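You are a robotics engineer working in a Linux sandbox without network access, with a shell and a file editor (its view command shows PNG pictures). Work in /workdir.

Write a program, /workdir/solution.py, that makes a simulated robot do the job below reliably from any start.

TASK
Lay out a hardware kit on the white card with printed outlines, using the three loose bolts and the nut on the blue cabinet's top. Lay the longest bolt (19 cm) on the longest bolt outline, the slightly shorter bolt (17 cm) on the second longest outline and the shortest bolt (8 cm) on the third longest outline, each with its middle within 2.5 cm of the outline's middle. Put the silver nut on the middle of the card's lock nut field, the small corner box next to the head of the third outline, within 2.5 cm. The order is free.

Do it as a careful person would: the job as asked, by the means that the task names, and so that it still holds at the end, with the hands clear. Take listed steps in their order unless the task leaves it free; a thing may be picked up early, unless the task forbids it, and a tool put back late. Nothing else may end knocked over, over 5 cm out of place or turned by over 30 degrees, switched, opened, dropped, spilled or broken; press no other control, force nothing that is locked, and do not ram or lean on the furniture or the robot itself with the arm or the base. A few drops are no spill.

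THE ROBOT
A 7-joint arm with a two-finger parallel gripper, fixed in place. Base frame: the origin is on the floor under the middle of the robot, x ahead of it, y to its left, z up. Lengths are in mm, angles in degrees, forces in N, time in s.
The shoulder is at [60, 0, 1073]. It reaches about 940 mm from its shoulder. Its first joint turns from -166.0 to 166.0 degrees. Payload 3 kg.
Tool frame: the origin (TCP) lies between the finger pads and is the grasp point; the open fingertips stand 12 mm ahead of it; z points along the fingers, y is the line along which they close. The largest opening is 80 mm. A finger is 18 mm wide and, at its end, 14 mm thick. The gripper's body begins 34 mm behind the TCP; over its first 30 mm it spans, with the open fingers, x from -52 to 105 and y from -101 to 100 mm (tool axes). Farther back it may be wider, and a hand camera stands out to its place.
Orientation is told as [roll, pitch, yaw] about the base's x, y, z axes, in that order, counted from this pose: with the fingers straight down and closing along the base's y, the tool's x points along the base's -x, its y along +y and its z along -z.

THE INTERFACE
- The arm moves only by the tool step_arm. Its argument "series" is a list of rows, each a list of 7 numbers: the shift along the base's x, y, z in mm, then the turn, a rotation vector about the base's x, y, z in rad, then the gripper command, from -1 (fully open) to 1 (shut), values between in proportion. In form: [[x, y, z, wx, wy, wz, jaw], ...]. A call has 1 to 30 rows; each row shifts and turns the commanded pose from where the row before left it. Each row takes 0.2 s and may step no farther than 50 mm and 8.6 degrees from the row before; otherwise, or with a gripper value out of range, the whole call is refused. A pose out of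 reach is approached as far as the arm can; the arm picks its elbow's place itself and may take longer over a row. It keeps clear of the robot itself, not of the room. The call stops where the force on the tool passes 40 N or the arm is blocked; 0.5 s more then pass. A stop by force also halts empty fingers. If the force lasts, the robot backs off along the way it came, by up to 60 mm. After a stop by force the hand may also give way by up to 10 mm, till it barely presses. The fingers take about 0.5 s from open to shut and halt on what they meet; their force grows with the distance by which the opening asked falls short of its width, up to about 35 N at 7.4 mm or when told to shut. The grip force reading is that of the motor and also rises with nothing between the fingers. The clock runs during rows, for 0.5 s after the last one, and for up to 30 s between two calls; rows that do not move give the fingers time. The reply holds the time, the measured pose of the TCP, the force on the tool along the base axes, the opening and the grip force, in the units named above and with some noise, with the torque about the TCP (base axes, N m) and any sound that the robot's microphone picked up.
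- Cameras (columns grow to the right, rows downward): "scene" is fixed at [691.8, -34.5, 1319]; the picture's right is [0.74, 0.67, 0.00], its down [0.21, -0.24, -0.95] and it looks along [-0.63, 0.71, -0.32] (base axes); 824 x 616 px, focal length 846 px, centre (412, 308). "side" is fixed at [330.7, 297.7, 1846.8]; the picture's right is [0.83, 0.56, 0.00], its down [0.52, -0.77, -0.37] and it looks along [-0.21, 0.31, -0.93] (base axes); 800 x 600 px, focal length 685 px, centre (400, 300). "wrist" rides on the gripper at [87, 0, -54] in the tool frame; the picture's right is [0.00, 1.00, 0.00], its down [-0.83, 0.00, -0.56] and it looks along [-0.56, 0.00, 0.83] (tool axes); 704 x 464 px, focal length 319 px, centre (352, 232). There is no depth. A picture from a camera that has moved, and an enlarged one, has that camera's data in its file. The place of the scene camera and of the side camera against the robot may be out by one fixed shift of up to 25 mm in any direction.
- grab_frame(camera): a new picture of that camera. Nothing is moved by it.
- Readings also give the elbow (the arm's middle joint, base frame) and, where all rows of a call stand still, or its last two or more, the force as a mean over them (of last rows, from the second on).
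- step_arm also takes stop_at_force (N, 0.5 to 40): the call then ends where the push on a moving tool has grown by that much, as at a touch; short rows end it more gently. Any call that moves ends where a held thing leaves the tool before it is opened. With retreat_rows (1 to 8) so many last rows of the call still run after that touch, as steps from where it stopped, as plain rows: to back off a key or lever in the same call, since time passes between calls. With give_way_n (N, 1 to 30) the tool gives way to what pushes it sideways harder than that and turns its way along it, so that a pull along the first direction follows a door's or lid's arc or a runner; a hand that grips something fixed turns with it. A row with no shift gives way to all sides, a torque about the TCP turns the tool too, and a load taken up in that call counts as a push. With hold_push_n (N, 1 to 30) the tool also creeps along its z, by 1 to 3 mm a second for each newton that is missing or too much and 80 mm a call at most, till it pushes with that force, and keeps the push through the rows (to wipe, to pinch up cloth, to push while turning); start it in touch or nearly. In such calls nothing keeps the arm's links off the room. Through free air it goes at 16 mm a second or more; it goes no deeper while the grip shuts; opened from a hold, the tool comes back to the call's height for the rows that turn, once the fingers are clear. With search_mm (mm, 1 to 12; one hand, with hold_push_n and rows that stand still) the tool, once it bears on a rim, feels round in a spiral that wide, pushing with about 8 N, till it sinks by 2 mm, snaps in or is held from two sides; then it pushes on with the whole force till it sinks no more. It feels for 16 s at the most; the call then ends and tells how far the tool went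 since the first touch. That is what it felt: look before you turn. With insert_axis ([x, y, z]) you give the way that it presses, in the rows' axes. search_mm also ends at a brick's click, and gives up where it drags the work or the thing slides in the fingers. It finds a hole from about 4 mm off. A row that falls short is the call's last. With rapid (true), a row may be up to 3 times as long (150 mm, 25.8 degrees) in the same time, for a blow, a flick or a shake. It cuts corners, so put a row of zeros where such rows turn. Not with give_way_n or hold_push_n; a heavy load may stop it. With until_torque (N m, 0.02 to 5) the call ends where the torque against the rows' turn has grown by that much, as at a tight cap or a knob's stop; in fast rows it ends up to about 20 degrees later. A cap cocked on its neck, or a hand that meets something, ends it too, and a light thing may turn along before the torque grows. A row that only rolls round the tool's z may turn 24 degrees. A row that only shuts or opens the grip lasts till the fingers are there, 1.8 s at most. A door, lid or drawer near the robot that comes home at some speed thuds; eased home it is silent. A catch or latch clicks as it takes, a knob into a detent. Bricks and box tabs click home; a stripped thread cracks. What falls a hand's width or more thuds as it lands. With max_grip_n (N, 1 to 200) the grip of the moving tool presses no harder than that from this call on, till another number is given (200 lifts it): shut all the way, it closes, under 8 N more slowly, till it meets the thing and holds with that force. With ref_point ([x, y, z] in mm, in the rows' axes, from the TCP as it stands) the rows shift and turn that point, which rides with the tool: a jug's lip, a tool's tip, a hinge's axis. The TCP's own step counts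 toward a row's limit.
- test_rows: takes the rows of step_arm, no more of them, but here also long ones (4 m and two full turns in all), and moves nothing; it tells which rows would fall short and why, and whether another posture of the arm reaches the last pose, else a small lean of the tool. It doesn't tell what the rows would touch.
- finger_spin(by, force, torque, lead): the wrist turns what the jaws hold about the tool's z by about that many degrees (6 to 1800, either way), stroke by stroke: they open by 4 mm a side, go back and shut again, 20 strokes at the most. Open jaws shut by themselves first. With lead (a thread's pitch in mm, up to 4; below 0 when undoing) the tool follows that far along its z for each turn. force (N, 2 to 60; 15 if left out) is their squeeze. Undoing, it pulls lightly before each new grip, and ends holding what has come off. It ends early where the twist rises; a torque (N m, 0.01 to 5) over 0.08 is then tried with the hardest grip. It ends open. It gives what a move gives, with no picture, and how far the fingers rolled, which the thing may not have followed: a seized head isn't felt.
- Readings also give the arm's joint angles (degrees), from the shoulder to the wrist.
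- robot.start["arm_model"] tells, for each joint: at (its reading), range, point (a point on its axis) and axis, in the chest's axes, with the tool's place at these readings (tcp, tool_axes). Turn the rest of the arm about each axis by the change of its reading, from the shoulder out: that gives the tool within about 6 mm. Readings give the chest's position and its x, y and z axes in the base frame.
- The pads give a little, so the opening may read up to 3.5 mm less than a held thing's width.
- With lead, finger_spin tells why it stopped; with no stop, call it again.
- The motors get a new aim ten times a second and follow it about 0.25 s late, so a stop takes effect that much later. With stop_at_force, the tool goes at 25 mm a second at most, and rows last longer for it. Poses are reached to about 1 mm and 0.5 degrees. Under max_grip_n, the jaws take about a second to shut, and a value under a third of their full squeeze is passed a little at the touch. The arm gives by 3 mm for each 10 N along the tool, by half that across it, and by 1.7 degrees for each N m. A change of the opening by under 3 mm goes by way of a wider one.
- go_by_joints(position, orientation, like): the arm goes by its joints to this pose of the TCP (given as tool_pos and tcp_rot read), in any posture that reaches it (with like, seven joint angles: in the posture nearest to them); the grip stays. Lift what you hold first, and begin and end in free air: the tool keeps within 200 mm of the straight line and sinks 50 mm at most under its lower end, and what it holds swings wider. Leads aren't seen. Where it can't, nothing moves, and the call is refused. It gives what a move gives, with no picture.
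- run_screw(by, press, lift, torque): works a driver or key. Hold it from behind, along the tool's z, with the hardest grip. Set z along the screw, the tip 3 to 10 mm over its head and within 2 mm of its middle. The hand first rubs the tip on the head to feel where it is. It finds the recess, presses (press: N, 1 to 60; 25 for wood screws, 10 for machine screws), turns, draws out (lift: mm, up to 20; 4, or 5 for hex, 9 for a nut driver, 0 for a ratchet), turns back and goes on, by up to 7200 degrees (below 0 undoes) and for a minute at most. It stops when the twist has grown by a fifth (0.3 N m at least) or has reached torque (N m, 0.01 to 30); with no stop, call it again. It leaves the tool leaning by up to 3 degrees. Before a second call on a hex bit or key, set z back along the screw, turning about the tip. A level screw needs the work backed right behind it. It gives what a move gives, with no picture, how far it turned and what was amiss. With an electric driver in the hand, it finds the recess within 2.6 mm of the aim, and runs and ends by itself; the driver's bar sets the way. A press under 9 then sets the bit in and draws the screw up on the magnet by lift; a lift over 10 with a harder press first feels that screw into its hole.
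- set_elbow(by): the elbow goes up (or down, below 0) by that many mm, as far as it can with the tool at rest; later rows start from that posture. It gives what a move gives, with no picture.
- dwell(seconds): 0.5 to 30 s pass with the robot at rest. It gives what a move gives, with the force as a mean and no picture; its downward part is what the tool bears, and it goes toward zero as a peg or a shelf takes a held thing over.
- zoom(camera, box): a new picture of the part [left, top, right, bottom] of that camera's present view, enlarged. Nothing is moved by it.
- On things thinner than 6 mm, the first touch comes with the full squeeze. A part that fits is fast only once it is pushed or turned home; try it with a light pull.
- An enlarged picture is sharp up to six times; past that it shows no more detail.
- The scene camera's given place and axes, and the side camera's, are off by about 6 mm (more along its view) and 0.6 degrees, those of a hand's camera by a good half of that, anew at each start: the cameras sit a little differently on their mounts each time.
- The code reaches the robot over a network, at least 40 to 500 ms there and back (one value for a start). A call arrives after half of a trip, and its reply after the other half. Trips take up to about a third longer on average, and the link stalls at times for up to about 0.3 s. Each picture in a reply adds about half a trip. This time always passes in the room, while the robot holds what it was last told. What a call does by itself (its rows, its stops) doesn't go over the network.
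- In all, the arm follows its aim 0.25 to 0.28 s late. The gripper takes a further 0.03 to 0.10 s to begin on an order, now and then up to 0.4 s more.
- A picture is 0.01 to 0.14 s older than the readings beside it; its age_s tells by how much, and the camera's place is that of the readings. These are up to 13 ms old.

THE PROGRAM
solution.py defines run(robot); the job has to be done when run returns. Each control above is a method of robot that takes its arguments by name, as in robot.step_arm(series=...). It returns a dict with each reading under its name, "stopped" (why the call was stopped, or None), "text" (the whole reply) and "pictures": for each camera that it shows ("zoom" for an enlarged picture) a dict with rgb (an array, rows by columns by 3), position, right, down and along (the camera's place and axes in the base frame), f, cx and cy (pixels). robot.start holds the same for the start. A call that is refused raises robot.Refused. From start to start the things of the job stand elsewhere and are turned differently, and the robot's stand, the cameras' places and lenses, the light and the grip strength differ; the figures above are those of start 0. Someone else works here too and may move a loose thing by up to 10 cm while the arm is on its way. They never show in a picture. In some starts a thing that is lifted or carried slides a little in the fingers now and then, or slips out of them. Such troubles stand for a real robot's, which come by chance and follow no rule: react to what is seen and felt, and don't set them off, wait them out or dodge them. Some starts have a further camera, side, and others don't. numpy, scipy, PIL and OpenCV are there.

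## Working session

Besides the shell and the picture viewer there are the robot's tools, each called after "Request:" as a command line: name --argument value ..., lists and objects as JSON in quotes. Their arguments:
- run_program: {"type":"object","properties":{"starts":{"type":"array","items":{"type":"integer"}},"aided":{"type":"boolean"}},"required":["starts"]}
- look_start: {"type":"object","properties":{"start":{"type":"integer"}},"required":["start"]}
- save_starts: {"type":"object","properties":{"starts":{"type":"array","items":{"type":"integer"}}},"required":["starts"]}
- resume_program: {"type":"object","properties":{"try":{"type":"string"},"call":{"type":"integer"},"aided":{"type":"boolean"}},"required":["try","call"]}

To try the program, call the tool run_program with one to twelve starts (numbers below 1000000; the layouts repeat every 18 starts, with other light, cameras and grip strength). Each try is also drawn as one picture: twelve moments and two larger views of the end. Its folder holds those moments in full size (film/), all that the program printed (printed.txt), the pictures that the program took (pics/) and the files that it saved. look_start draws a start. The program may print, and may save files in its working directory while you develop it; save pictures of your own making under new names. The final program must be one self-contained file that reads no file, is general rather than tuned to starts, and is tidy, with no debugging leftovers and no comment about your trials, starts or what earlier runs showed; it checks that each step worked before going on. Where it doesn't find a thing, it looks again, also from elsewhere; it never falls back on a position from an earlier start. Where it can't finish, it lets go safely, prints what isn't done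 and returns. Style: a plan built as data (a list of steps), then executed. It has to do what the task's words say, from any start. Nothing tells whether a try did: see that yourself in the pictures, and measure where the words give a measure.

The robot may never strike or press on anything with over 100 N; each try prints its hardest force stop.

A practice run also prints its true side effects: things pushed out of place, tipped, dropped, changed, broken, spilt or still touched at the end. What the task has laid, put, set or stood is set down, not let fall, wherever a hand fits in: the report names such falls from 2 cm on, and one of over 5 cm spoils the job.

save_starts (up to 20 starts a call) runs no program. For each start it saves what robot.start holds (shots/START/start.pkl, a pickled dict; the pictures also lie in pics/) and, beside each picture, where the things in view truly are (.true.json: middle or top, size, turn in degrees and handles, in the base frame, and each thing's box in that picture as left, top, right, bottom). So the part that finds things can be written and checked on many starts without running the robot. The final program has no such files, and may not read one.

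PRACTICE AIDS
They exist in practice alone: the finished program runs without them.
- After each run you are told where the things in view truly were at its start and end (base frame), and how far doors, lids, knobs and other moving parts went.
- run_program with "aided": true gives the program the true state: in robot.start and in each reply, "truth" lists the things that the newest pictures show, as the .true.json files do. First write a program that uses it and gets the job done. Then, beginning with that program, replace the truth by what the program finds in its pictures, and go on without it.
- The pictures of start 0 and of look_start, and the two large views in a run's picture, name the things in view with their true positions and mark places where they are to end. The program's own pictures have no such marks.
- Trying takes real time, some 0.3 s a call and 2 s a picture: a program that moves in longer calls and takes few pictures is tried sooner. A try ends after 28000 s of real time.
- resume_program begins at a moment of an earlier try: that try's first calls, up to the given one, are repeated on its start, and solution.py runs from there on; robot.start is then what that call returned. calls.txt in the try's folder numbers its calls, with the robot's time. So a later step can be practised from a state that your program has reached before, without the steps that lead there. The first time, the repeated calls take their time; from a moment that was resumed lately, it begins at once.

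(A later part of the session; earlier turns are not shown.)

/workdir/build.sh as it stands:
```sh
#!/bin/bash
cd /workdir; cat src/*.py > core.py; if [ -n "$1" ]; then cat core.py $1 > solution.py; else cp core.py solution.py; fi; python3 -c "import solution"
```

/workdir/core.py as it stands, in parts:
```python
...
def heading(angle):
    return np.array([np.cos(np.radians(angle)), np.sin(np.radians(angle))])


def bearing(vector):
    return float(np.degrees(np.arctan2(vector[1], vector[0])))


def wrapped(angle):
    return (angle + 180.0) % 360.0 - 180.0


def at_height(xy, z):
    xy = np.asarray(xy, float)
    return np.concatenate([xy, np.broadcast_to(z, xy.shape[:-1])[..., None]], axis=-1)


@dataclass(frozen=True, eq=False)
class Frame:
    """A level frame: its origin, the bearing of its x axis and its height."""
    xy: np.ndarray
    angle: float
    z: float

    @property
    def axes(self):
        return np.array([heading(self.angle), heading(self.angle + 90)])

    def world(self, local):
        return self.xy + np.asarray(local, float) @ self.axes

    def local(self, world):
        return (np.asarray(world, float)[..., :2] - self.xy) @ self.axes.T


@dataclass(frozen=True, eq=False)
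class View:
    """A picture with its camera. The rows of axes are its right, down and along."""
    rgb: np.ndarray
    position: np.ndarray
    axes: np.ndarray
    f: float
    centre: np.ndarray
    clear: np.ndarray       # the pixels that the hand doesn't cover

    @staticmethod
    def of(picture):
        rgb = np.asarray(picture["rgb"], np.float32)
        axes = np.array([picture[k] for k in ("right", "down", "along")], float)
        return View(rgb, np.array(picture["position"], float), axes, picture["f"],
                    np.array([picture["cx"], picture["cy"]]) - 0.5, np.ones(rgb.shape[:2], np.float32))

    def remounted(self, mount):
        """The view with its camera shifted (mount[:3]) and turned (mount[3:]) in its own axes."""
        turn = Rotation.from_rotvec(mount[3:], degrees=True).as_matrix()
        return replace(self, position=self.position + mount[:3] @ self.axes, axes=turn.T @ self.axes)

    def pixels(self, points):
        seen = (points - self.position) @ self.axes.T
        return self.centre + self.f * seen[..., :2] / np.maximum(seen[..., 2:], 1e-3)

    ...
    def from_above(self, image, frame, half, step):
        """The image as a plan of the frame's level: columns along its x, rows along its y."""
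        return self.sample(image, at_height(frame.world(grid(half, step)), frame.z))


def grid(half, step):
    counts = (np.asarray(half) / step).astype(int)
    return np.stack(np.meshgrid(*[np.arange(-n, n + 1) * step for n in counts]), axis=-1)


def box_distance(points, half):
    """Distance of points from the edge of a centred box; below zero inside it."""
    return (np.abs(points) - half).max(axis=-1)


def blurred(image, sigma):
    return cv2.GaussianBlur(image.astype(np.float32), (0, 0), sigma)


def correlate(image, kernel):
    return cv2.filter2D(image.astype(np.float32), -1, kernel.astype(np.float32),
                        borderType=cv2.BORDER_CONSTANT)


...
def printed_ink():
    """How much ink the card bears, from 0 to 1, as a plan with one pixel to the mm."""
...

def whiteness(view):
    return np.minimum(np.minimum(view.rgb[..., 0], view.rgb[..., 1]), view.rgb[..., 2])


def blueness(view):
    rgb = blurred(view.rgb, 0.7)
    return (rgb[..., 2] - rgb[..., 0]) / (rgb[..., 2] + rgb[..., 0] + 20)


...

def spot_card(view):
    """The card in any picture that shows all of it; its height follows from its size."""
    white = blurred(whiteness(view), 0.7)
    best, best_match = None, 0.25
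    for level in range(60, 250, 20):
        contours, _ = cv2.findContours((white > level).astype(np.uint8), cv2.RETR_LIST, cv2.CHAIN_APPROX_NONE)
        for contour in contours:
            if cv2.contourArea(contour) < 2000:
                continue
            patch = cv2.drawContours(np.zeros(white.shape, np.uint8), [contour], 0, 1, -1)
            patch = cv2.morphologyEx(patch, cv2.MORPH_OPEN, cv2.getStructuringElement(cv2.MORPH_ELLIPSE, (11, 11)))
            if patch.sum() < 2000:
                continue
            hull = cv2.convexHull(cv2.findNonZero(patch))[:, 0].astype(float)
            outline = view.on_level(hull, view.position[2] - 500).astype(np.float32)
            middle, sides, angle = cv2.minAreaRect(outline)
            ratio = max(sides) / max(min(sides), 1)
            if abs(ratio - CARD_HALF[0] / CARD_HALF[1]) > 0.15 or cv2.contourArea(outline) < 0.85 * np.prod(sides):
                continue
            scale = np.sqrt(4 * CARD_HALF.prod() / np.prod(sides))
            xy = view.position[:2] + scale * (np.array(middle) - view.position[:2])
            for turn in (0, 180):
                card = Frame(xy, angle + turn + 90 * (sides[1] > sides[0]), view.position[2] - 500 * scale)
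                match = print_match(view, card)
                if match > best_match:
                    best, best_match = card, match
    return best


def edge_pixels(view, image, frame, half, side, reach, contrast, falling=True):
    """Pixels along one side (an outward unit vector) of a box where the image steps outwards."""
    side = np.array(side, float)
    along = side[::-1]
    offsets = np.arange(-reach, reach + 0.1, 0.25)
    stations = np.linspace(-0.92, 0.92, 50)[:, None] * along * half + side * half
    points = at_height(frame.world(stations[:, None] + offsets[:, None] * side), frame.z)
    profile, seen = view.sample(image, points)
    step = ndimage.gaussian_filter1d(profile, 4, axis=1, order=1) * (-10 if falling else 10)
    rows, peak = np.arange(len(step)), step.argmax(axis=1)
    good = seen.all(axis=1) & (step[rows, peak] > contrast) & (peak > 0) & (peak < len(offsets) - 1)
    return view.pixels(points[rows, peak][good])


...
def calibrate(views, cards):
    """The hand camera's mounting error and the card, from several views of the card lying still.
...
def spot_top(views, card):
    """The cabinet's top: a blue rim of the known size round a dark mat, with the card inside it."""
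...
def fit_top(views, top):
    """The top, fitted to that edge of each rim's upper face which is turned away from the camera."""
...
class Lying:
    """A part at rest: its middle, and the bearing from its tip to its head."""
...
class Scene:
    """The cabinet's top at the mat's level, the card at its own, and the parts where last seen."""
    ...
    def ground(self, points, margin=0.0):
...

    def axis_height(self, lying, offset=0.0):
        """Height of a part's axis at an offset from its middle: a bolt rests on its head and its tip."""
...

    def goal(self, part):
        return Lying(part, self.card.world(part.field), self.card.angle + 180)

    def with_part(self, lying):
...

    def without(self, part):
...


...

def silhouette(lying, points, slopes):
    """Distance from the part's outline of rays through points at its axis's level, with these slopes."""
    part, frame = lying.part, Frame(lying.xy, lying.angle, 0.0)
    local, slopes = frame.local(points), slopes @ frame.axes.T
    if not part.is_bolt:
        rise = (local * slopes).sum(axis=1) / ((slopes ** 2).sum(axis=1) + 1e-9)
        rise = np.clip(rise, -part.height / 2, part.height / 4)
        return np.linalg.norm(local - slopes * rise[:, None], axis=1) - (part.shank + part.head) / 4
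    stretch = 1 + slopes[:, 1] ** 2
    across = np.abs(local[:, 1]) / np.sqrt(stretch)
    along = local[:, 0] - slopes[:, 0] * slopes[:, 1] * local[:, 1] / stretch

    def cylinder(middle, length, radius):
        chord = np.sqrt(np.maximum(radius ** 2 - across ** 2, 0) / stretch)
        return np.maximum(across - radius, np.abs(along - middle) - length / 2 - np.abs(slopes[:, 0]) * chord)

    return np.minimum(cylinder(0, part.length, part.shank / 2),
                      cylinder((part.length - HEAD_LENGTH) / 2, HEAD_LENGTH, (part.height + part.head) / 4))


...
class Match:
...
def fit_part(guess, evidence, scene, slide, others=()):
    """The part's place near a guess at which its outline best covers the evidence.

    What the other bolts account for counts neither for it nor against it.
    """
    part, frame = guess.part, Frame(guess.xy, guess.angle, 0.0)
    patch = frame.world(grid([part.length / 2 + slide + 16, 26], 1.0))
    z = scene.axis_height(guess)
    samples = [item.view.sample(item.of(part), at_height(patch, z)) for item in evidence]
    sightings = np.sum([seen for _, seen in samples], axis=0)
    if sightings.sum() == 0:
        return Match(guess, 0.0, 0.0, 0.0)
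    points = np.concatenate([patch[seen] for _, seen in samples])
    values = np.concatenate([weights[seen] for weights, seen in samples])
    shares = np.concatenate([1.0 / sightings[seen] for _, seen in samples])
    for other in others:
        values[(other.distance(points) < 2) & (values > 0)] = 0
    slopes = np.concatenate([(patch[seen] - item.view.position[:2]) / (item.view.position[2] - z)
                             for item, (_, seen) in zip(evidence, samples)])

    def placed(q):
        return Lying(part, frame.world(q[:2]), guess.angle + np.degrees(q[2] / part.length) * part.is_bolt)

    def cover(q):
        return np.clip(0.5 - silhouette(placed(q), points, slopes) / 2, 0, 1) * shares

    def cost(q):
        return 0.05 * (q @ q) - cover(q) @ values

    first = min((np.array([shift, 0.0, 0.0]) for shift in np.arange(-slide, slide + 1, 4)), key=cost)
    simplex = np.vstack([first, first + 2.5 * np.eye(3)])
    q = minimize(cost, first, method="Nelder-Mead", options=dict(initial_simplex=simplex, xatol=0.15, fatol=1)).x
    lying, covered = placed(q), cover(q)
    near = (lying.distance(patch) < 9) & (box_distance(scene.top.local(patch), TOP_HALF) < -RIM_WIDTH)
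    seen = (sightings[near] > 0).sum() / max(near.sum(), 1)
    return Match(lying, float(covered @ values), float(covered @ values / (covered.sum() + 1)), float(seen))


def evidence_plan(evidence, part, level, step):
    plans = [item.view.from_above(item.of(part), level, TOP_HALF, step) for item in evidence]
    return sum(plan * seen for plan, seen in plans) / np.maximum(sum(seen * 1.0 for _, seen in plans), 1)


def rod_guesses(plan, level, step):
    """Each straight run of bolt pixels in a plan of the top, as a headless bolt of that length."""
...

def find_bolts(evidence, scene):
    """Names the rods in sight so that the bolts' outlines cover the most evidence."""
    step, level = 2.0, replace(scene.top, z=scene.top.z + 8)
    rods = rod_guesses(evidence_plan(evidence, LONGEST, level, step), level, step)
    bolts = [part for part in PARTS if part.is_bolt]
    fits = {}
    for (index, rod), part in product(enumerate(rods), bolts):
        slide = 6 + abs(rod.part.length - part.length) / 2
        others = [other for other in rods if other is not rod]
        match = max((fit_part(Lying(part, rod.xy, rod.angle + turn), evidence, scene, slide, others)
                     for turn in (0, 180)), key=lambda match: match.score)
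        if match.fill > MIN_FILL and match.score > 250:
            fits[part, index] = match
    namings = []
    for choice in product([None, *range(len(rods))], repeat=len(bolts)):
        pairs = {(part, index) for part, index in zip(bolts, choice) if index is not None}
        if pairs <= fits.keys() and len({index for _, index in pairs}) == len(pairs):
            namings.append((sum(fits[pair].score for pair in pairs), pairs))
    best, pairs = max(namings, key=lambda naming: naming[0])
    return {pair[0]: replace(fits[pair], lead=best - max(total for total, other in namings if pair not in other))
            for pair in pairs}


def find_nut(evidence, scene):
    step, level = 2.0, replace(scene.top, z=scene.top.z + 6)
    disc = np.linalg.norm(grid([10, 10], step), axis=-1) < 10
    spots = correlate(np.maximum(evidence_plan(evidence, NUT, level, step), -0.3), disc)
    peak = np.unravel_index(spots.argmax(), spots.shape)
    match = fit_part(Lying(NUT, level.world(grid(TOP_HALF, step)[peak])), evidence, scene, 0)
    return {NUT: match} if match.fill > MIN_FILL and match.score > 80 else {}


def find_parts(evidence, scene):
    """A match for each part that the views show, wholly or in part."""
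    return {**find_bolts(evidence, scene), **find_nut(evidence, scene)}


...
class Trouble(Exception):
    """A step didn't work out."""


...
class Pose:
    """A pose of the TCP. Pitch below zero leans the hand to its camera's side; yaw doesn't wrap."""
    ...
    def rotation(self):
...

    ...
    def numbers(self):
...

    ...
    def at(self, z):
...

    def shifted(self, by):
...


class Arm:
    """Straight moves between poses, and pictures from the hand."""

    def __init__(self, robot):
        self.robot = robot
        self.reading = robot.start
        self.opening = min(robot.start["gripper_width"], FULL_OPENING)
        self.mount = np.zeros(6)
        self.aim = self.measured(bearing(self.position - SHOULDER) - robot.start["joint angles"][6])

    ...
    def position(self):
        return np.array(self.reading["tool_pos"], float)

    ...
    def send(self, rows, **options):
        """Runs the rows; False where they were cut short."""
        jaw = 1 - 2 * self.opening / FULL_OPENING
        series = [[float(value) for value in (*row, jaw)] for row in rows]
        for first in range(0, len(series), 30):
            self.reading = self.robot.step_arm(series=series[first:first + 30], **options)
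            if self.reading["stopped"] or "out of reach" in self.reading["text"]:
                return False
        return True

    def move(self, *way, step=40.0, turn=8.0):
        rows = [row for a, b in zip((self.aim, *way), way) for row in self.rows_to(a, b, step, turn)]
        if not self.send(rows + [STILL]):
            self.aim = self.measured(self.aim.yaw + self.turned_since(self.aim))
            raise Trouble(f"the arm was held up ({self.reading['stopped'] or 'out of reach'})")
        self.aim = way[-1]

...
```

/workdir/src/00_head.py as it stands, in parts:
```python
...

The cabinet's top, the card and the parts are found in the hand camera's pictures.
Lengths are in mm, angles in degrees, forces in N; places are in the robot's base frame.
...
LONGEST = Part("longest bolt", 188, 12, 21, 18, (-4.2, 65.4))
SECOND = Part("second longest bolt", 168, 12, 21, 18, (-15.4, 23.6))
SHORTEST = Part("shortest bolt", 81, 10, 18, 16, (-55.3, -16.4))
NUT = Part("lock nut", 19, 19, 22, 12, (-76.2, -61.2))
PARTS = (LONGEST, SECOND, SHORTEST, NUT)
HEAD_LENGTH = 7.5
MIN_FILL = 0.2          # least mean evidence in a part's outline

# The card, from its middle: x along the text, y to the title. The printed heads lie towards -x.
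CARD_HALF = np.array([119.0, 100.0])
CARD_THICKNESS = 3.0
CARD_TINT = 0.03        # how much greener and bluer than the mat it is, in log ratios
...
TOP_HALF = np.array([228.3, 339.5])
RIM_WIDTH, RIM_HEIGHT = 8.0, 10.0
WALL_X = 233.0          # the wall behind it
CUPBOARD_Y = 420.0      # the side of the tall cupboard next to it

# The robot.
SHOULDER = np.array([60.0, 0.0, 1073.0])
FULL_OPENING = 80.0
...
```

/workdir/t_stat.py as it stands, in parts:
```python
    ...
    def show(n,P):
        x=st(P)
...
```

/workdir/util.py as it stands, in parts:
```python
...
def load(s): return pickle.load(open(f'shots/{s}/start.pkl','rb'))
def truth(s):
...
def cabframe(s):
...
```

```bash
cd /workdir; python3 - <<'E'
s=open('src/10_geometry.py').read()
s=s.replace('''    clear: np.ndarray       # the pixels that the hand doesn't cover
''','''    blinds: tuple = ()      # corners of the convex bodies, such as the fingers, that hide the scene
''')
s=s.replace('''        rgb = np.asarray(picture["rgb"], np.float32)
        axes = np.array([picture[k] for k in ("right", "down", "along")], float)
        return View(rgb, np.array(picture["position"], float), axes, picture["f"],
                    np.array([picture["cx"], picture["cy"]]) - 0.5, np.ones(rgb.shape[:2], np.float32))
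''','''        return View(np.asarray(picture["rgb"], np.float32), np.array(picture["position"], float),
                    np.array([picture[key] for key in ("right", "down", "along")], float),
                    picture["f"], np.array([picture["cx"], picture["cy"]]) - 0.5)

    @cached_property
    def clear(self):
        mask = np.ones(self.rgb.shape[:2], np.float32)
        for corners in self.blinds:
            outline = np.clip(self.pixels(corners), -2e4, 2e4).astype(np.int32)
            cv2.fillConvexPoly(mask, cv2.convexHull(outline), 0)
        return mask

    @cached_property
    def whiteness(self):
        return self.rgb.min(axis=2)

    @cached_property
    def blueness(self):
        red, _, blue = cv2.split(blurred(self.rgb, 0.7))
        return (blue - red) / (blue + red + 20)
''')
s+='''

def disc(diameter):
    return cv2.getStructuringElement(cv2.MORPH_ELLIPSE, (diameter, diameter))
'''
open('src/10_geometry.py','w').write(s)

s=open('src/20_card.py').read()
a=s.index('def whiteness');b=s.index('def spot_card')
s=s[:a]+'''def fine_lines(plan):
    """How much darker than its close surroundings each pixel of a plan is."""
    paper = cv2.morphologyEx(plan, cv2.MORPH_CLOSE, disc(7))
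    return blurred((paper - plan) / (paper + 60), 1.5)


@cache
def printed_lines():
    return fine_lines(200 - 150 * printed_ink())[6:-6, 6:-6]


def print_match(view, card):
    """Correlation of the picture with the print that a card lying there would show."""
    plan, seen = view.from_above(view.whiteness, card, CARD_HALF - 6, 1.0)
    seen = ndimage.minimum_filter(seen, 7)
    if seen.mean() < 0.15:
        return 0.0
    shown, printed = (lines[seen] - lines[seen].mean() for lines in (fine_lines(plan), printed_lines()))
    return float(shown @ printed / (np.linalg.norm(shown) * np.linalg.norm(printed) + 1e-9))


'''+s[b:]
s=s.replace("whiteness(view)","view.whiteness").replace("blueness(view)","view.blueness")
s=s.replace("cv2.getStructuringElement(cv2.MORPH_ELLIPSE, (11, 11))","disc(11)")
s=s.replace("best, best_match = None, 0.25","best, best_match = None, 0.15")
a=s.index('def edge_pixels')
s=s[:a]+'''def scan_for_card(view, card):
    """The place within 15 cm and 40 degrees of the card's last one at which its print fits best."""
    half, reach = CARD_HALF - 6, 150
    best, best_score = card, 0.0
    kernel = printed_lines()[::2, ::2] - printed_lines().mean()
    for turn in np.arange(-40, 41, 2.0):
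        turned = replace(card, angle=card.angle + turn)
        plan, seen = view.from_above(view.whiteness, turned, half + reach, 1.0)
        lines = (fine_lines(plan) * ndimage.minimum_filter(seen, 7))[::2, ::2]
        _, score, _, corner = cv2.minMaxLoc(cv2.matchTemplate(lines, kernel, cv2.TM_CCORR))
        if score > best_score:
            best, best_score = replace(turned, xy=turned.world(2 * np.array(corner) - reach)), score
    return best


def follow_card(view, card):
    """The card, moved or not, in a view that may show only a part of it; None if it isn't in sight."""
    for find in (lambda: card, lambda: spot_card(view), lambda: scan_for_card(view, card)):
        guess = find()
        if guess is None:
            continue

        def placed(q):
            return Frame(guess.xy + q[:2], guess.angle + q[2] / 2, card.z)

        fit = minimize(lambda q: -print_match(view, placed(q)), np.zeros(3), method="Nelder-Mead",
                       options=dict(initial_simplex=2 * np.eye(4, 3), xatol=0.2, fatol=0.01))
        if -fit.fun > MIN_PRINT_MATCH:
            return placed(fit.x)
    return None


'''+s[a:]
open('src/20_card.py','w').write(s)

s=open('src/30_parts.py').read()
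a=s.index('@dataclass(frozen=True, eq=False)\nclass Evidence');b=s.index('def silhouette')
s=s[:a]+'''@dataclass(frozen=True, eq=False)
class Evidence:
    """A view as a plan of the top, one pixel to the mm: 1 where it shows a bolt or the nut, -1 where not."""
    camera: np.ndarray
    seen: np.ndarray
    bolt: np.ndarray
    nut: np.ndarray

    def of(self, part):
        return self.bolt if part.is_bolt else self.nut


def weigh(view, scene):
    """Bolts are greener and the nut is bluer than the grey mat and card; bolts also have thin highlights."""
    top = scene.top
    rgb, seen = view.from_above(blurred(view.rgb, 0.7), replace(top, z=top.z + PLAN_HEIGHT), TOP_HALF, 1.0)
    cells = grid(TOP_HALF, 1.0)
    slopes = (cells - top.local(view.position)) / (view.position[2] - top.z - PLAN_HEIGHT)
    seen &= np.linalg.norm(slopes, axis=-1) < 1.6
    within_rim = np.maximum(*(box_distance(cells + slopes * drop, TOP_HALF)
                              for drop in (PLAN_HEIGHT, PLAN_HEIGHT - RIM_HEIGHT))) < -RIM_WIDTH - 2
    on_card = scene.ground(top.world(cells + slopes * (PLAN_HEIGHT - CARD_THICKNESS))) > top.z

    light = np.log(blurred(rgb, 0.6) + 8)
    tints = np.diff(light, axis=2) - CARD_TINT * on_card[..., None]
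    neutral = seen & within_rim & (rgb[..., 1] < 245)
    if neutral.sum() > 500:
        tints -= np.median(tints[neutral], axis=0)
    green, blue = np.moveaxis(tints, -1, 0)
    bluer = blue - 0.4 * green
    unlined = cv2.morphologyEx(np.ascontiguousarray(light[..., 1]), cv2.MORPH_CLOSE, disc(5))
    shine = np.minimum(light[..., 1], unlined) - cv2.morphologyEx(unlined, cv2.MORPH_OPEN, disc(17))

    bolt = np.maximum((green - 0.07 + 0.02 * on_card) / 0.03, np.where(within_rim, (shine - 0.55) / 0.15, -1))
    bolt = np.minimum(bolt, np.where(within_rim, (0.045 - bluer) / 0.015, (0.27 - green - blue) / 0.04))
    nut = np.minimum((blue - 0.06 + 0.02 * on_card) / 0.03, (bluer - np.where(within_rim, 0.015, 0.06)) / 0.02)
    return Evidence(view.position, seen, np.clip(bolt, -1, 1), np.clip(nut, -1, 1))


'''+s[b:]
a=s.index('    part, frame = guess.part, Frame(guess.xy, guess.angle, 0.0)\n    patch');b=s.index('    for other in others')
s=s[:a]+'''    part, frame = guess.part, Frame(guess.xy, guess.angle, 0.0)
    cells = scene.top.world(grid(TOP_HALF, 1.0))
    patch = box_distance(frame.local(cells), [part.length / 2 + slide + 16, 24]) < 0
    cells, seen = cells[patch], [item.seen[patch] for item in evidence]
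    sightings = np.sum(seen, axis=0)
    if sightings.sum() == 0:
        return Match(guess, 0.0, 0.0, 0.0)
    level = scene.top.z + PLAN_HEIGHT
    slopes = np.concatenate([(cells[mask] - item.camera[:2]) / (item.camera[2] - level)
                             for item, mask in zip(evidence, seen)])
    points = np.concatenate([cells[mask] for mask in seen]) - slopes * (scene.axis_height(guess) - level)
    values = np.concatenate([item.of(part)[patch][mask] for item, mask in zip(evidence, seen)])
    shares = np.concatenate([1.0 / sightings[mask] for mask in seen])
'''+s[b:]
s=s.replace("        values[(other.distance(points) < 2) & (values > 0)] = 0","        shares[(other.distance(points) < 2) & (values > 0)] = 0")
s=s.replace("near = (lying.distance(patch) < 9) & (box_distance(scene.top.local(patch), TOP_HALF) < -RIM_WIDTH)\n    seen = (sightings[near] > 0).sum() / max(near.sum(), 1)\n    return Match(lying, float(covered @ values), float(covered @ values / (covered.sum() + 1)), float(seen))",
"near = lying.distance(cells) < 9\n    score = float(covered @ values)\n    return Match(lying, score, score / (covered.sum() + 1), (sightings[near] > 0).sum() / max(near.sum(), 1))")
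a=s.index('def evidence_plan');b=s.index('def find_bolts')
s=s[:a]+'''def mean_plan(evidence, part):
    return sum(item.of(part) * item.seen for item in evidence) / np.maximum(sum(1.0 * item.seen for item in evidence), 1)


def find_rods(plan, top):
    """Each straight run of bolt pixels in a plan of the top, as a headless bolt of that length."""
    plan, cells = blurred(plan, 1.0)[::2, ::2], grid(TOP_HALF, 1.0)[::2, ::2]
    angles, offsets = np.arange(0, 180, 4.0), np.arange(-200, 201, 2.0)
    bars = [box_distance(Frame(np.zeros(2), angle, 0.0).local(grid([32, 32], 2.0)), [29, 4]) < 0 for angle in angles]
    strip, middle = np.stack(np.meshgrid(offsets, [-3, 0, 3]), axis=-1), len(offsets) // 2
    rods = []
    while len(rods) < 4:
        responses = np.array([correlate(plan, bar / bar.sum()) for bar in bars])
        direction, *peak = np.unravel_index(responses.argmax(), responses.shape)
        if responses.max() < 0.3:
            break
        runs = []
        for turn, shift in product(np.arange(-8, 8.1, 1), (-3, 0, 3)):
            angle = angles[direction] + turn
            line = Frame(cells[tuple(peak)] + shift * heading(angle + 90), angle, 0.0)
            index = np.moveaxis((line.world(strip) - cells[0, 0])[..., ::-1] / 2, -1, 0)
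            total = np.cumsum(ndimage.map_coordinates(plan, index, order=1, cval=-1).mean(axis=0) - 0.02)
            first, last = total[:middle].argmin(), middle + total[middle:].argmax()
            runs.append((total[last] - total[first], line, offsets[first], offsets[last]))
        _, line, first, last = max(runs, key=lambda run: run[0])
        rod = Lying(replace(LONGEST, length=last - first, head=LONGEST.shank),
                    top.world(line.world([(first + last) / 2 + 1, 0])), top.angle + line.angle)
        plan[rod.distance(top.world(cells)) < 5] = -0.3
        rods.append(rod)
    return rods


'''+s[b:]
s=s.replace('''    step, level = 2.0, replace(scene.top, z=scene.top.z + 8)
    rods = rod_guesses(evidence_plan(evidence, LONGEST, level, step), level, step)
''','''    rods = find_rods(mean_plan(evidence, LONGEST), scene.top)
''')
a=s.index('def find_nut');b=s.index('def find_parts')
s=s[:a]+'''def find_nut(evidence, scene):
    spots = correlate(np.maximum(mean_plan(evidence, NUT), -0.3), disc(21))
    peak = np.unravel_index(spots.argmax(), spots.shape)
    match = fit_part(Lying(NUT, scene.top.world(grid(TOP_HALF, 1.0)[peak])), evidence, scene, 0)
    return {NUT: match} if match.fill > MIN_FILL and match.score > 80 else {}


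'''+s[b:]
s=s.replace('''    def goal(self, part):''','''    def heights(self, points, margin):
        """Height of the highest thing within a margin of each point."""
        heights = self.ground(points, margin)
        on_rim = box_distance(self.top.local(points), TOP_HALF) > -RIM_WIDTH - margin
        heights = np.where(on_rim, self.top.z + RIM_HEIGHT, heights)
        for part, lying in self.parts.items():
            crown = self.axis_height(lying, part.length / 2) + part.height / 2
            heights = np.where(lying.distance(points) < margin, np.maximum(heights, crown), heights)
        return heights

    def has_room_for(self, lying):
        """Whether a part could lie there without touching the rim or another part."""
        part = lying.part
        axis = lying.along(np.linspace(-0.5, 0.5, 30) * (part.length - part.shank))
        return self.without(part).heights(axis, part.shank / 2 + 1).max() <= self.card.z

    def goal(self, part):''')
open('src/30_parts.py','w').write(s)

s=open('src/00_head.py').read()
s=s.replace("MIN_FILL = 0.2          # least mean evidence in a part's outline\n","")
s=s[:s.index('\n# The robot.')]+'''
# Seeing.
PLAN_HEIGHT = 8.0       # over the mat, of the level on which pictures are searched for parts
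MIN_FILL = 0.4          # least mean evidence in a part's outline
MIN_PRINT_MATCH = 0.3   # least correlation with the card's print

# The robot. The hand's points are in the tool frame.
SHOULDER = np.array([60.0, 0.0, 1073.0])
WRIST_RANGE = (240.0, 703.0)        # of the wrist's distance from the shoulder
TWIST_RANGE = (-114.0, 204.0)       # of the hand's yaw against the arm's bearing
FULL_OPENING = 80.0
FINGER_WIDTH, FINGER_THICKNESS, FINGER_REACH = 18.0, 14.0, 12.2
FINGER_BLINDS = (((-2.5, 16), (-11, 13.5)), ((3, 30), (-45, -8)))   # spans outwards from the pad and along z
HAND = np.array([*product((-20, 20), np.linspace(-92, 92, 9), [-34]),              # body
                 *product((-22, 22), (-100.5, 104), [-44]), *product((-32, 32), (-100.5, 104), [-125]),
                 *product([-52], (-15, 15), (-44, -85)),                            # box on its back
                 *product([91], (-13, 0, 13), [-37]), *product([105], (-13, 13), [-58]),   # camera
                 *product([70], (-13, 13), [-51]), *product([84], (-13, 13), [-72]),
                 *product([88], [-45], (-128, -178)), *product([45], [-88], (-128, -178)),  # wrist
                 *product((-58, 58), [0], (-128, -290)), *product([0], (-58, 58), (-128, -290))], float)
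STILL = [0.0] * 6

# Handling.
HOVER = 45.0            # distance from which the hand takes its last look at a part
CARRY = 38.0            # height at which a part is carried: just clear of the others and of the rim
MIN_ROOM = 5.0          # least distance of the hand from the wall and the cupboard
MIN_BITE = 2.2          # least depth of the fingertips past a part's axis
ON_TARGET = 10.0        # a part farther than this from its outline's middle is laid again
TOLERANCE = 25.0        # what the task allows
'''
open('src/00_head.py','w').write(s)

s=open('src/50_arm.py').read()
a=s.index('@dataclass(frozen=True, eq=False)\nclass Pose');b=s.index('class Arm')
pose=s[a:b]
open('src/50_arm.py','w').write(s[:a]+s[b:])
open('src/40_plan.py','w').write('\n\n# ---------------------------------------------------------------- planning the hand\'s poses\n\n'+pose.rstrip()+'\n')
E
cat >> src/40_plan.py <<'E'

    def backed_off(self, distance):
        return self.shifted(-distance * self.rotation[:, 2])

    @property
    def twist(self):
        return self.yaw - bearing(self.position - SHOULDER)

    @cached_property
    def wrist(self):
        """The wrist's middle: behind the hand, and off its axis towards the shoulder."""
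        axis, flange = self.rotation[:, 2], self.points([0, 0, -207])
        inwards = SHOULDER - flange - axis * ((SHOULDER - flange) @ axis)
        return flange + 88 * inwards / np.linalg.norm(inwards)

    @property
    def stretch(self):
        return np.linalg.norm(self.wrist - SHOULDER)

    @property
    def reachable(self):
        return WRIST_RANGE[0] < self.stretch < WRIST_RANGE[1] and TWIST_RANGE[0] < self.twist < TWIST_RANGE[1]

    def room(self, top):
        """Distance of the hand and the wrist from the wall and the cupboard."""
        farthest = np.maximum(top.local(self.points(HAND)).max(axis=0), top.local(self.wrist) + 105)
        return float(([WALL_X, CUPBOARD_Y] - farthest).min())


def unwound(yaw, xy):
    """The yaw, plus whole turns, that lies nearest to the middle of the wrist's range at a place."""
    middle = bearing(xy - SHOULDER[:2]) + np.mean(TWIST_RANGE)
    return middle + wrapped(yaw - middle)


def fingertips(opening):
    across = opening / 2 + np.linspace(0, FINGER_THICKNESS, 3)
    return np.array(list(product(np.linspace(-0.5, 0.5, 3) * FINGER_WIDTH, [*across, *-across], [FINGER_REACH])))


def headroom(pose, in_tool, scene, margin):
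    """How far these points of the hand stand over the things under them."""
    points = pose.points(in_tool)
    return float((points[:, 2] - scene.heights(points[:, :2], margin)).min())


def awkwardness(pose, scene):
    """A cost for a pose near the walls or the arm's limits; infinite where the hand doesn't fit."""
    room = pose.room(scene.top)
    if not pose.reachable or room < MIN_ROOM or headroom(pose, HAND, scene, 8) < 4:
        return np.inf
    spare_twist = min(pose.twist - TWIST_RANGE[0], TWIST_RANGE[1] - pose.twist)
    return (0.6 * max(0, 16 - room) + 0.2 * max(0, pose.stretch - 685) + 0.2 * max(0, 15 - spare_twist)
            + 0.1 * abs(pose.pitch) + 0.2 * abs(pose.roll))


@dataclass(frozen=True, eq=False)
class Grasp:
    lying: Lying
    pose: Pose
    opening: float
    bite: float         # depth of the fingertips past the part's axis


def release_pose(grasp, goal, scene):
    """The cost and the pose at which the grasped part would rest at the goal."""
    lying = grasp.lying
    turns = [goal.angle - lying.angle] if lying.part.is_bolt else np.arange(0, 360, 15.0)
    rise = scene.axis_height(goal) - scene.axis_height(lying)
    others = scene.without(lying.part)
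    options = [(np.inf, None)]
    for turn in turns:
        xy = Frame(goal.xy, turn, 0.0).world(grasp.pose.position[:2] - lying.xy)
        pose = replace(grasp.pose, position=at_height(xy, grasp.pose.position[2] + rise),
                       yaw=unwound(grasp.pose.yaw + turn, xy))
        if headroom(pose, fingertips(grasp.opening), others, 3) > -CARD_THICKNESS - 1:
            options.append((awkwardness(pose, others) + 0.01 * abs(pose.yaw - grasp.pose.yaw), pose))
    return min(options, key=lambda option: option[0])


def grasp_options(lying, scene, rolls, plays):
    """Each way to get the fingers round a part from above, with its cost."""
    part, others = lying.part, scene.without(lying.part)
    if part.is_bolt:
        yaws, balance = lying.angle + np.array([0, 180]), 0.035 * part.length
        offsets, across = balance + np.array([0, 8, -8, 16, -16, 24, -24]) * np.sqrt(part.length / 81), part.shank
    else:
        yaws, balance = scene.top.angle + np.arange(0, 360, 15), 0.0
        offsets, across = [0.0], part.head
    for yaw, offset, pitch, roll in product(yaws, offsets, (0, -8, -15, -22, 8, 15), rolls):
        grip = at_height(lying.along(offset), scene.axis_height(lying, offset))
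        at_axis = Pose(grip, unwound(yaw, grip[:2]), pitch, roll).backed_off(FINGER_REACH)
        if not at_axis.reachable or at_axis.room(scene.top) < MIN_ROOM:
            continue
        for play in plays:
            tips = fingertips(across + 2 * play)
            bite = 4 + (headroom(at_axis.backed_off(-4), tips, others, 3) - 0.5) / -at_axis.rotation[2, 2]
            if bite < MIN_BITE:
                continue
            pose = at_axis.backed_off(-bite)
            cost = (awkwardness(pose, scene) + 2.0 * max(0, 5 - bite) + 0.15 * abs(offset - balance)
                    + 1.0 * (max(plays) - play) + 0.004 * abs(pose.twist))
            if np.isfinite(cost):
                yield cost, Grasp(lying, pose, across + 2 * play, bite)


def plan_grasp(lying, scene, rolls=(0, 3, -3, 6, -6, 9, -9), plays=(7.0, 4.5)):
    """The best grasp with which the part can also be laid on its outline; None if there is none."""
    goal = scene.goal(lying.part)
    best, best_cost = None, np.inf
    for cost, grasp in sorted(grasp_options(lying, scene, rolls, plays), key=lambda option: option[0]):
        if cost > best_cost:
            break
        cost += release_pose(grasp, goal, scene)[0]
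        if cost < best_cost:
            best, best_cost = grasp, cost
    return best


@dataclass(frozen=True, eq=False)
class Nudge:
    """A push with the side of the fingertips that brings a part out from the rim or the walls."""
    pose: Pose
    opening: float
    shift: np.ndarray


def pusher_poses(lying, direction, opening, scene):
    """Each way to stand the fingertips behind a part, on the rim if need be, with its cost."""
    part, others = lying.part, scene.without(lying.part)
    radius, axis = (part.shank if part.is_bolt else part.head) / 2, scene.axis_height(lying)
    for side, lean in product((1, -1), (0, 8, 15, 22)):
        yaw = unwound(direction + (180 if side > 0 else 0), lying.xy)
        gap = 3.5 + 8 * np.tan(np.radians(lean))
        edge = Pose(at_height(lying.xy - (radius + gap) * heading(direction), axis), yaw, -side * lean)
        pose = replace(edge, position=edge.points([-side * FINGER_WIDTH / 2, 0, -FINGER_REACH]))
        rise = max(0.5 - headroom(pose, fingertips(opening), others, 1), scene.card.z + 1.5 - axis)
        if rise < 0.62 * part.shank / 2:
            pose = pose.shifted([0, 0, rise])
            yield awkwardness(pose, scene) + max(0, rise), pose, gap


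def plan_nudge(lying, scene):
    """The shortest push after which the part can be grasped; None if there is none."""
    part = lying.part
    directions = lying.angle + np.array([90, -90]) if part.is_bolt else scene.top.angle + np.arange(0, 360, 45)
    opening = 20.0 if part.is_bolt else 0.0
    pushers = {direction: min(pusher_poses(lying, direction, opening, scene), default=(np.inf,),
                              key=lambda option: option[0]) for direction in directions}
    open_ways = sorted((d for d in directions if np.isfinite(pushers[d][0])), key=lambda d: pushers[d][0])
    for distance in range(10, 90, 5):
        for direction in list(open_ways):
            moved = replace(lying, xy=lying.xy + distance * heading(direction))
            if not scene.has_room_for(moved):
                open_ways.remove(direction)
            elif plan_grasp(moved, scene.with_part(moved), rolls=[0], plays=[7.0]):
                _, pose, gap = pushers[direction]
                return Nudge(pose, opening, at_height((gap + distance + 3) * heading(direction), 0.0))
    return None


def pulled_in(pose, top):
    """The pose, shifted to where the hand and a bolt in it can turn all round."""
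    xy = top.world(np.minimum(top.local(pose.position), [WALL_X - 150, CUPBOARD_Y - 150])) - SHOULDER[:2]
    xy *= np.clip(np.linalg.norm(xy), 370, 680) / np.linalg.norm(xy)
    return replace(pose, position=at_height(SHOULDER[:2] + xy, pose.position[2]))


def viewpoint(xy, yaw, height, top):
    """A pose from which the hand's camera looks steeply down on a place."""
    xy = xy - (0.5 * height - 70) * heading(yaw)
    return pulled_in(Pose(at_height(xy, top.z + height), unwound(yaw, xy), 6.0), top)
E
cat > src/50_arm.py <<'E'


# ---------------------------------------------------------------- the arm

class Trouble(Exception):
    """A step didn't work out."""


class Arm:
    """Straight moves between poses, the grip, and pictures from the hand."""

    def __init__(self, robot):
        self.robot = robot
        self.reading = robot.start
        self.opening = min(self.width, FULL_OPENING)
        self.aim = self.pose

    @property
    def width(self):
        return self.reading["gripper_width"]

    @property
    def pose(self):
        """The measured pose, its yaw unwound by the last joint's angle."""
        position = np.array(self.reading["tool_pos"], float)
        roll, pitch, yaw = self.reading["tcp_rot"]
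        near = bearing(position - SHOULDER) - self.reading["joint angles"][6]
        return Pose(position, near + wrapped(yaw - near), pitch, roll)

    @staticmethod
    def rows(start, goal, step, turn):
        change = goal.numbers - start.numbers
        count = int(np.ceil(max(np.linalg.norm(change[:3]) / step, np.abs(change[3:]).sum() / turn) - 0.01))
        way = [Pose(q[:3], *q[3:]) for q in np.linspace(start.numbers, goal.numbers, count + 1)]
        return [[*(b.position - a.position), *Rotation.from_matrix(b.rotation @ a.rotation.T).as_rotvec()]
                for a, b in zip(way, way[1:])]

    def send(self, rows, **options):
        """Runs the rows; False where they were cut short."""
        jaw = 1 - 2 * self.opening / FULL_OPENING
        series = [[float(value) for value in (*row, jaw)] for row in rows]
        for first in range(0, len(series), 30):
            try:
                self.reading = self.robot.step_arm(series=series[first:first + 30], **options)
            except self.robot.Refused as refusal:
                self.aim = self.pose
                raise Trouble(f"a move was refused ({refusal})") from refusal
            if self.reading["stopped"] or "out of reach" in self.reading["text"]:
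                self.aim = self.pose
                return False
        return True

    def move(self, *way, step=40.0, turn=8.0):
        rows = [row for a, b in zip((self.aim, *way), way) for row in self.rows(a, b, step, turn)]
        if self.send(rows + [STILL]):
            self.aim = way[-1]
        elif self.reading["stopped"] or np.abs(self.pose.numbers - way[-1].numbers).max() > 4:
            raise Trouble(f"the arm was held up ({self.reading['stopped'] or 'out of reach'})")

    def trim(self):
        """Takes up what the measured pose falls short of the aim."""
        aim, self.aim = self.aim, self.pose
        self.move(aim)

    def feel(self, goal, force, step, quick=0.0):
        """Goes to the goal or to a touch, the first so many mm in longer steps; True at a touch."""
        start = self.aim
        length = np.linalg.norm(goal.position - start.position)
        near = start.shifted((goal.position - start.position) * np.clip(quick / max(length, 1e-6), 0, 1))
        if self.send(self.rows(start, near, 3.5, 8) + self.rows(near, goal, step, 8) + [STILL], stop_at_force=force):
            self.aim = goal
            return False
        return True

    def grip(self, opening):
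        self.opening = opening
        self.send([STILL] * 3)

    def look(self, held=None):
        """A picture from the hand's camera, with the fingers and what they hold as its blinds."""
        hand = self.pose
        blinds = [hand.points(list(product((-11.5, 11.5), side * (self.width / 2 + np.array(across)), along)))
                  for side, (across, along) in product((-1, 1), FINGER_BLINDS)]
        if held:
            level = replace(hand, position=hand.points([0, 0, 7]), pitch=0.0, roll=0.0)
            reach = held.length / 2 + 30 if held.is_bolt else 14
            blinds.append(level.points(list(product((-reach, min(reach, 110)), (-14, 14), (-11, 14)))))
        picture = self.robot.grab_frame(camera="wrist")["pictures"]["wrist"]
        return replace(View.of(picture), blinds=tuple(blinds))
E
cat > src/60_job.py <<'E'


# ---------------------------------------------------------------- the job

class Job:
    """What is known of the scene, and the actions from which the plan's steps are made."""

    def __init__(self, robot):
        self.robot = robot
        self.arm = Arm(robot)
        self.mount = np.zeros(6)    # the hand camera's mounting error
        self.scene = None
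        self.held = None            # the grasp on the part in the hand
        self.misses = {}            # how far each part lay from its outline's middle when last checked

    # ---- moving and looking

    def travel(self, goal, top=None):
        """Goes to a pose; the hand turns only where it is clear of the walls."""
        top, start = top or self.scene.top, self.arm.aim
        way = [goal]
        if np.abs(goal.numbers - start.numbers)[3:].sum() > 3:
            way = [pulled_in(start, top), pulled_in(goal, top), goal]
        pace = dict(step=25.0, turn=6.0) if self.held else {}
        self.arm.move(*way, **pace)

    def observe(self):
        """Brings the scene up to date from where the hand is. Gives the card, if seen, and the parts' matches."""
        held = self.held and self.held.lying.part
        view = self.arm.look(held).remounted(self.mount)
        card = follow_card(view, self.scene.card)
        if card:
            self.scene = replace(self.scene, card=card)
        evidence = [weigh(view, self.scene)]
        matches = find_parts(evidence, self.scene)
        matches.pop(held, None)
        for part, lying in self.scene.parts.items():
            if part not in matches or not matches[part].sure:
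                match = fit_part(lying, evidence, self.scene, 0)
                if match.seen > 0.4 and match.fill > MIN_FILL:
                    matches[part] = replace(match, lead=0.0)
                    self.scene = self.scene.with_part(match.lying)
                elif match.seen > 0.4:
                    self.scene = self.scene.without(part)
        for match in matches.values():
            if match.sure:
                self.scene = self.scene.with_part(match.lying)
        return card, matches

    def look_at(self, xy, turn=0.0, height=220.0):
        self.arm.opening = FULL_OPENING
        self.travel(viewpoint(xy, self.scene.top.angle + turn, height, self.scene.top))
        return self.observe()

    def search(self, part):
        """Looks over the top, from two directions, until the part is seen whole."""
        top = self.scene.top
        spots = [(top.world(xy), turn) for turn in (0, 90) for xy in product((70, -90), (0, 200, -200))]
        hints = 3
        while spots:
            match = self.look_at(*spots.pop(0))[1].get(part)
            if match and match.sure:
                return
            if match and hints:
                hints -= 1
                spots.insert(0, (match.lying.xy, 90 * (hints % 2)))
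        raise Trouble(f"the {part.name} isn't to be seen on the cabinet's top")

    # ---- the survey

    def sight_card(self):
        """The card, roughly, from any camera; failing that, from new pictures with the hand elsewhere."""
        cameras = list(self.robot.start["pictures"])
        for swing in (None, 0, 45, 90, -45):
            if swing is not None:
                self.arm.move(Pose(SHOULDER + at_height(330 * heading(swing), 250.0), swing))
            for camera in cameras:
                view = View.of(self.robot.grab_frame(camera=camera)["pictures"][camera])
                card = spot_card(view)
                if card and print_match(view, card) > MIN_PRINT_MATCH:
                    return card
        raise Trouble("the card isn't to be seen")

    def survey(self):
        """Finds the card, the top and the parts, and calibrates the hand's camera on the card."""
        arm = self.arm
        card = self.sight_card()
        outwards = bearing(card.xy - SHOULDER[:2])
        arm.opening = FULL_OPENING
        arm.move(arm.aim.at(max(arm.aim.position[2], card.z + 200)),
                 Pose(at_height(card.xy - 90 * heading(outwards), card.z + 310), outwards, 5.0))
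        views = [arm.look()]
        cards = [spot_card(views[0])]
        top = cards[0] and spot_top(views, cards[0])
        if not top:
            raise Trouble("the card and the cabinet's rim aren't to be seen from above")
        poses = [Pose(at_height(top.world([-100, y]), top.z + 280), top.angle, 5.0) for y in (150, -150)]
        for turn, pitch, back, height in ((-70, 18, 20, 250), (100, -10, 110, 220)):
            xy = cards[0].xy - back * heading(top.angle + turn) - 40 * heading(top.angle)
            poses.append(Pose(at_height(xy, top.z + height), top.angle + turn, pitch))
        for pose in poses:
            self.travel(pulled_in(replace(pose, yaw=unwound(pose.yaw, pose.position[:2])), top), top)
            views.append(arm.look())
            cards.append(spot_card(views[-1]))
        sightings = [(view, card) for view, card in zip(views, cards) if card]
        mount, card, misfit = calibrate(*zip(*sightings))
        if len(sightings) < 4 or misfit > 0.7:
            raise Trouble("the views of the card don't agree")
        views = [view.remounted(mount) for view in views]
        top, support = fit_top(views, replace(top, z=card.z - CARD_THICKNESS))
        if support < 120:
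            raise Trouble("too little of the cabinet's rim was seen")
        scene = Scene(top, card, {})
        matches = find_parts([weigh(view, scene) for view in views], scene)
        self.mount = mount
        self.scene = replace(scene, parts={part: match.lying for part, match in matches.items() if match.sure})

    # ---- handling

    def approach(self, part):
        """Brings the hand over the part, looking anew till it lies where the plan for it assumes."""
        plan = None
        for _ in range(6):
            if part not in self.scene.parts:
                self.search(part)
                plan = None
            lying, earlier = self.scene.parts[part], plan
            if not self.scene.has_room_for(self.scene.goal(part)):
                raise Trouble(f"something lies on the outline of the {part.name}")
            plan = plan_grasp(lying, self.scene) or plan_nudge(lying, self.scene)
            if plan is None:
                self.scene = self.scene.without(part)
                raise Trouble(f"the hand has no room at the {part.name}")
            hover = plan.pose.backed_off(HOVER)
            if earlier and np.linalg.norm(lying.xy - seen_at) < 8:
                self.arm.opening = plan.opening
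                self.travel(hover)
                return plan
            seen_at = lying.xy
            self.arm.opening = FULL_OPENING
            self.travel(hover)
            if part not in self.observe()[1]:
                self.look_at(lying.xy)
                plan = None
        raise Trouble(f"the {part.name} isn't where it was seen")

    def lower(self, pose, beyond):
        """Brings the empty fingers down to a pose and a little beyond, or to a touch."""
        arm = self.arm
        arm.move(pose.backed_off(20), step=12.0)
        arm.trim()
        return arm.feel(pose.backed_off(-beyond), 2.5, 1.0, quick=10.0)

    def nudge(self, part, nudge):
        arm = self.arm
        self.lower(nudge.pose, 1.0)
        if arm.pose.position[2] < nudge.pose.position[2] + 5:
            arm.feel(arm.aim.shifted(nudge.shift), 12.0, 3.0)
            arm.move(arm.aim.shifted(-3 * nudge.shift / np.linalg.norm(nudge.shift)))
        arm.move(arm.aim.backed_off(HOVER), step=20.0)
        lying = self.scene.parts[part]
        self.scene = self.scene.without(part)
        self.look_at(lying.xy + nudge.shift[:2])

    def pick(self, grasp):
        arm, part = self.arm, grasp.lying.part
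        if self.lower(grasp.pose, 3.0):
            arm.move(arm.aim.backed_off(0.5))
        self.scene = self.scene.without(part)
        if arm.pose.position[2] > grasp.pose.position[2] + grasp.bite - 0.5:
            raise Trouble(f"the fingers met something above the {part.name}")
        arm.grip(0.0)
        if not 0.4 * part.shank < arm.width < part.head + 3:
            arm.grip(grasp.opening)
            raise Trouble(f"the fingers didn't close on the {part.name} (opening {arm.width:.1f} mm)")
        self.held = replace(grasp, pose=grasp.pose.at(arm.pose.position[2]))
        arm.move(arm.aim.shifted([0, 0, CARRY]), step=10.0)
        self.check_hold()

    def check_hold(self):
        part = self.held.lying.part
        if self.arm.width < 0.4 * part.shank:
            raise Trouble(f"the {part.name} slipped out of the fingers")

    def carry_to_outline(self):
        """Carries the held part over its outline, following the card; gives the pose that sets it down."""
        part = self.held.lying.part
        checked = None
        for _ in range(4):
            goal = self.scene.goal(part)
            cost, pose = release_pose(self.held, goal, self.scene)
            if not np.isfinite(cost) or not self.scene.has_room_for(goal):
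                raise Trouble(f"there is no room on the outline of the {part.name}")
            self.travel(pose.shifted([0, 0, CARRY - CARD_THICKNESS]))
            self.check_hold()
            if checked is not None and np.linalg.norm(goal.xy - checked) < 8:
                return pose
            checked = goal.xy
            if not self.observe()[0]:
                raise Trouble("the card isn't where it was seen")
        raise Trouble("the card keeps moving")

    def set_down(self, pose):
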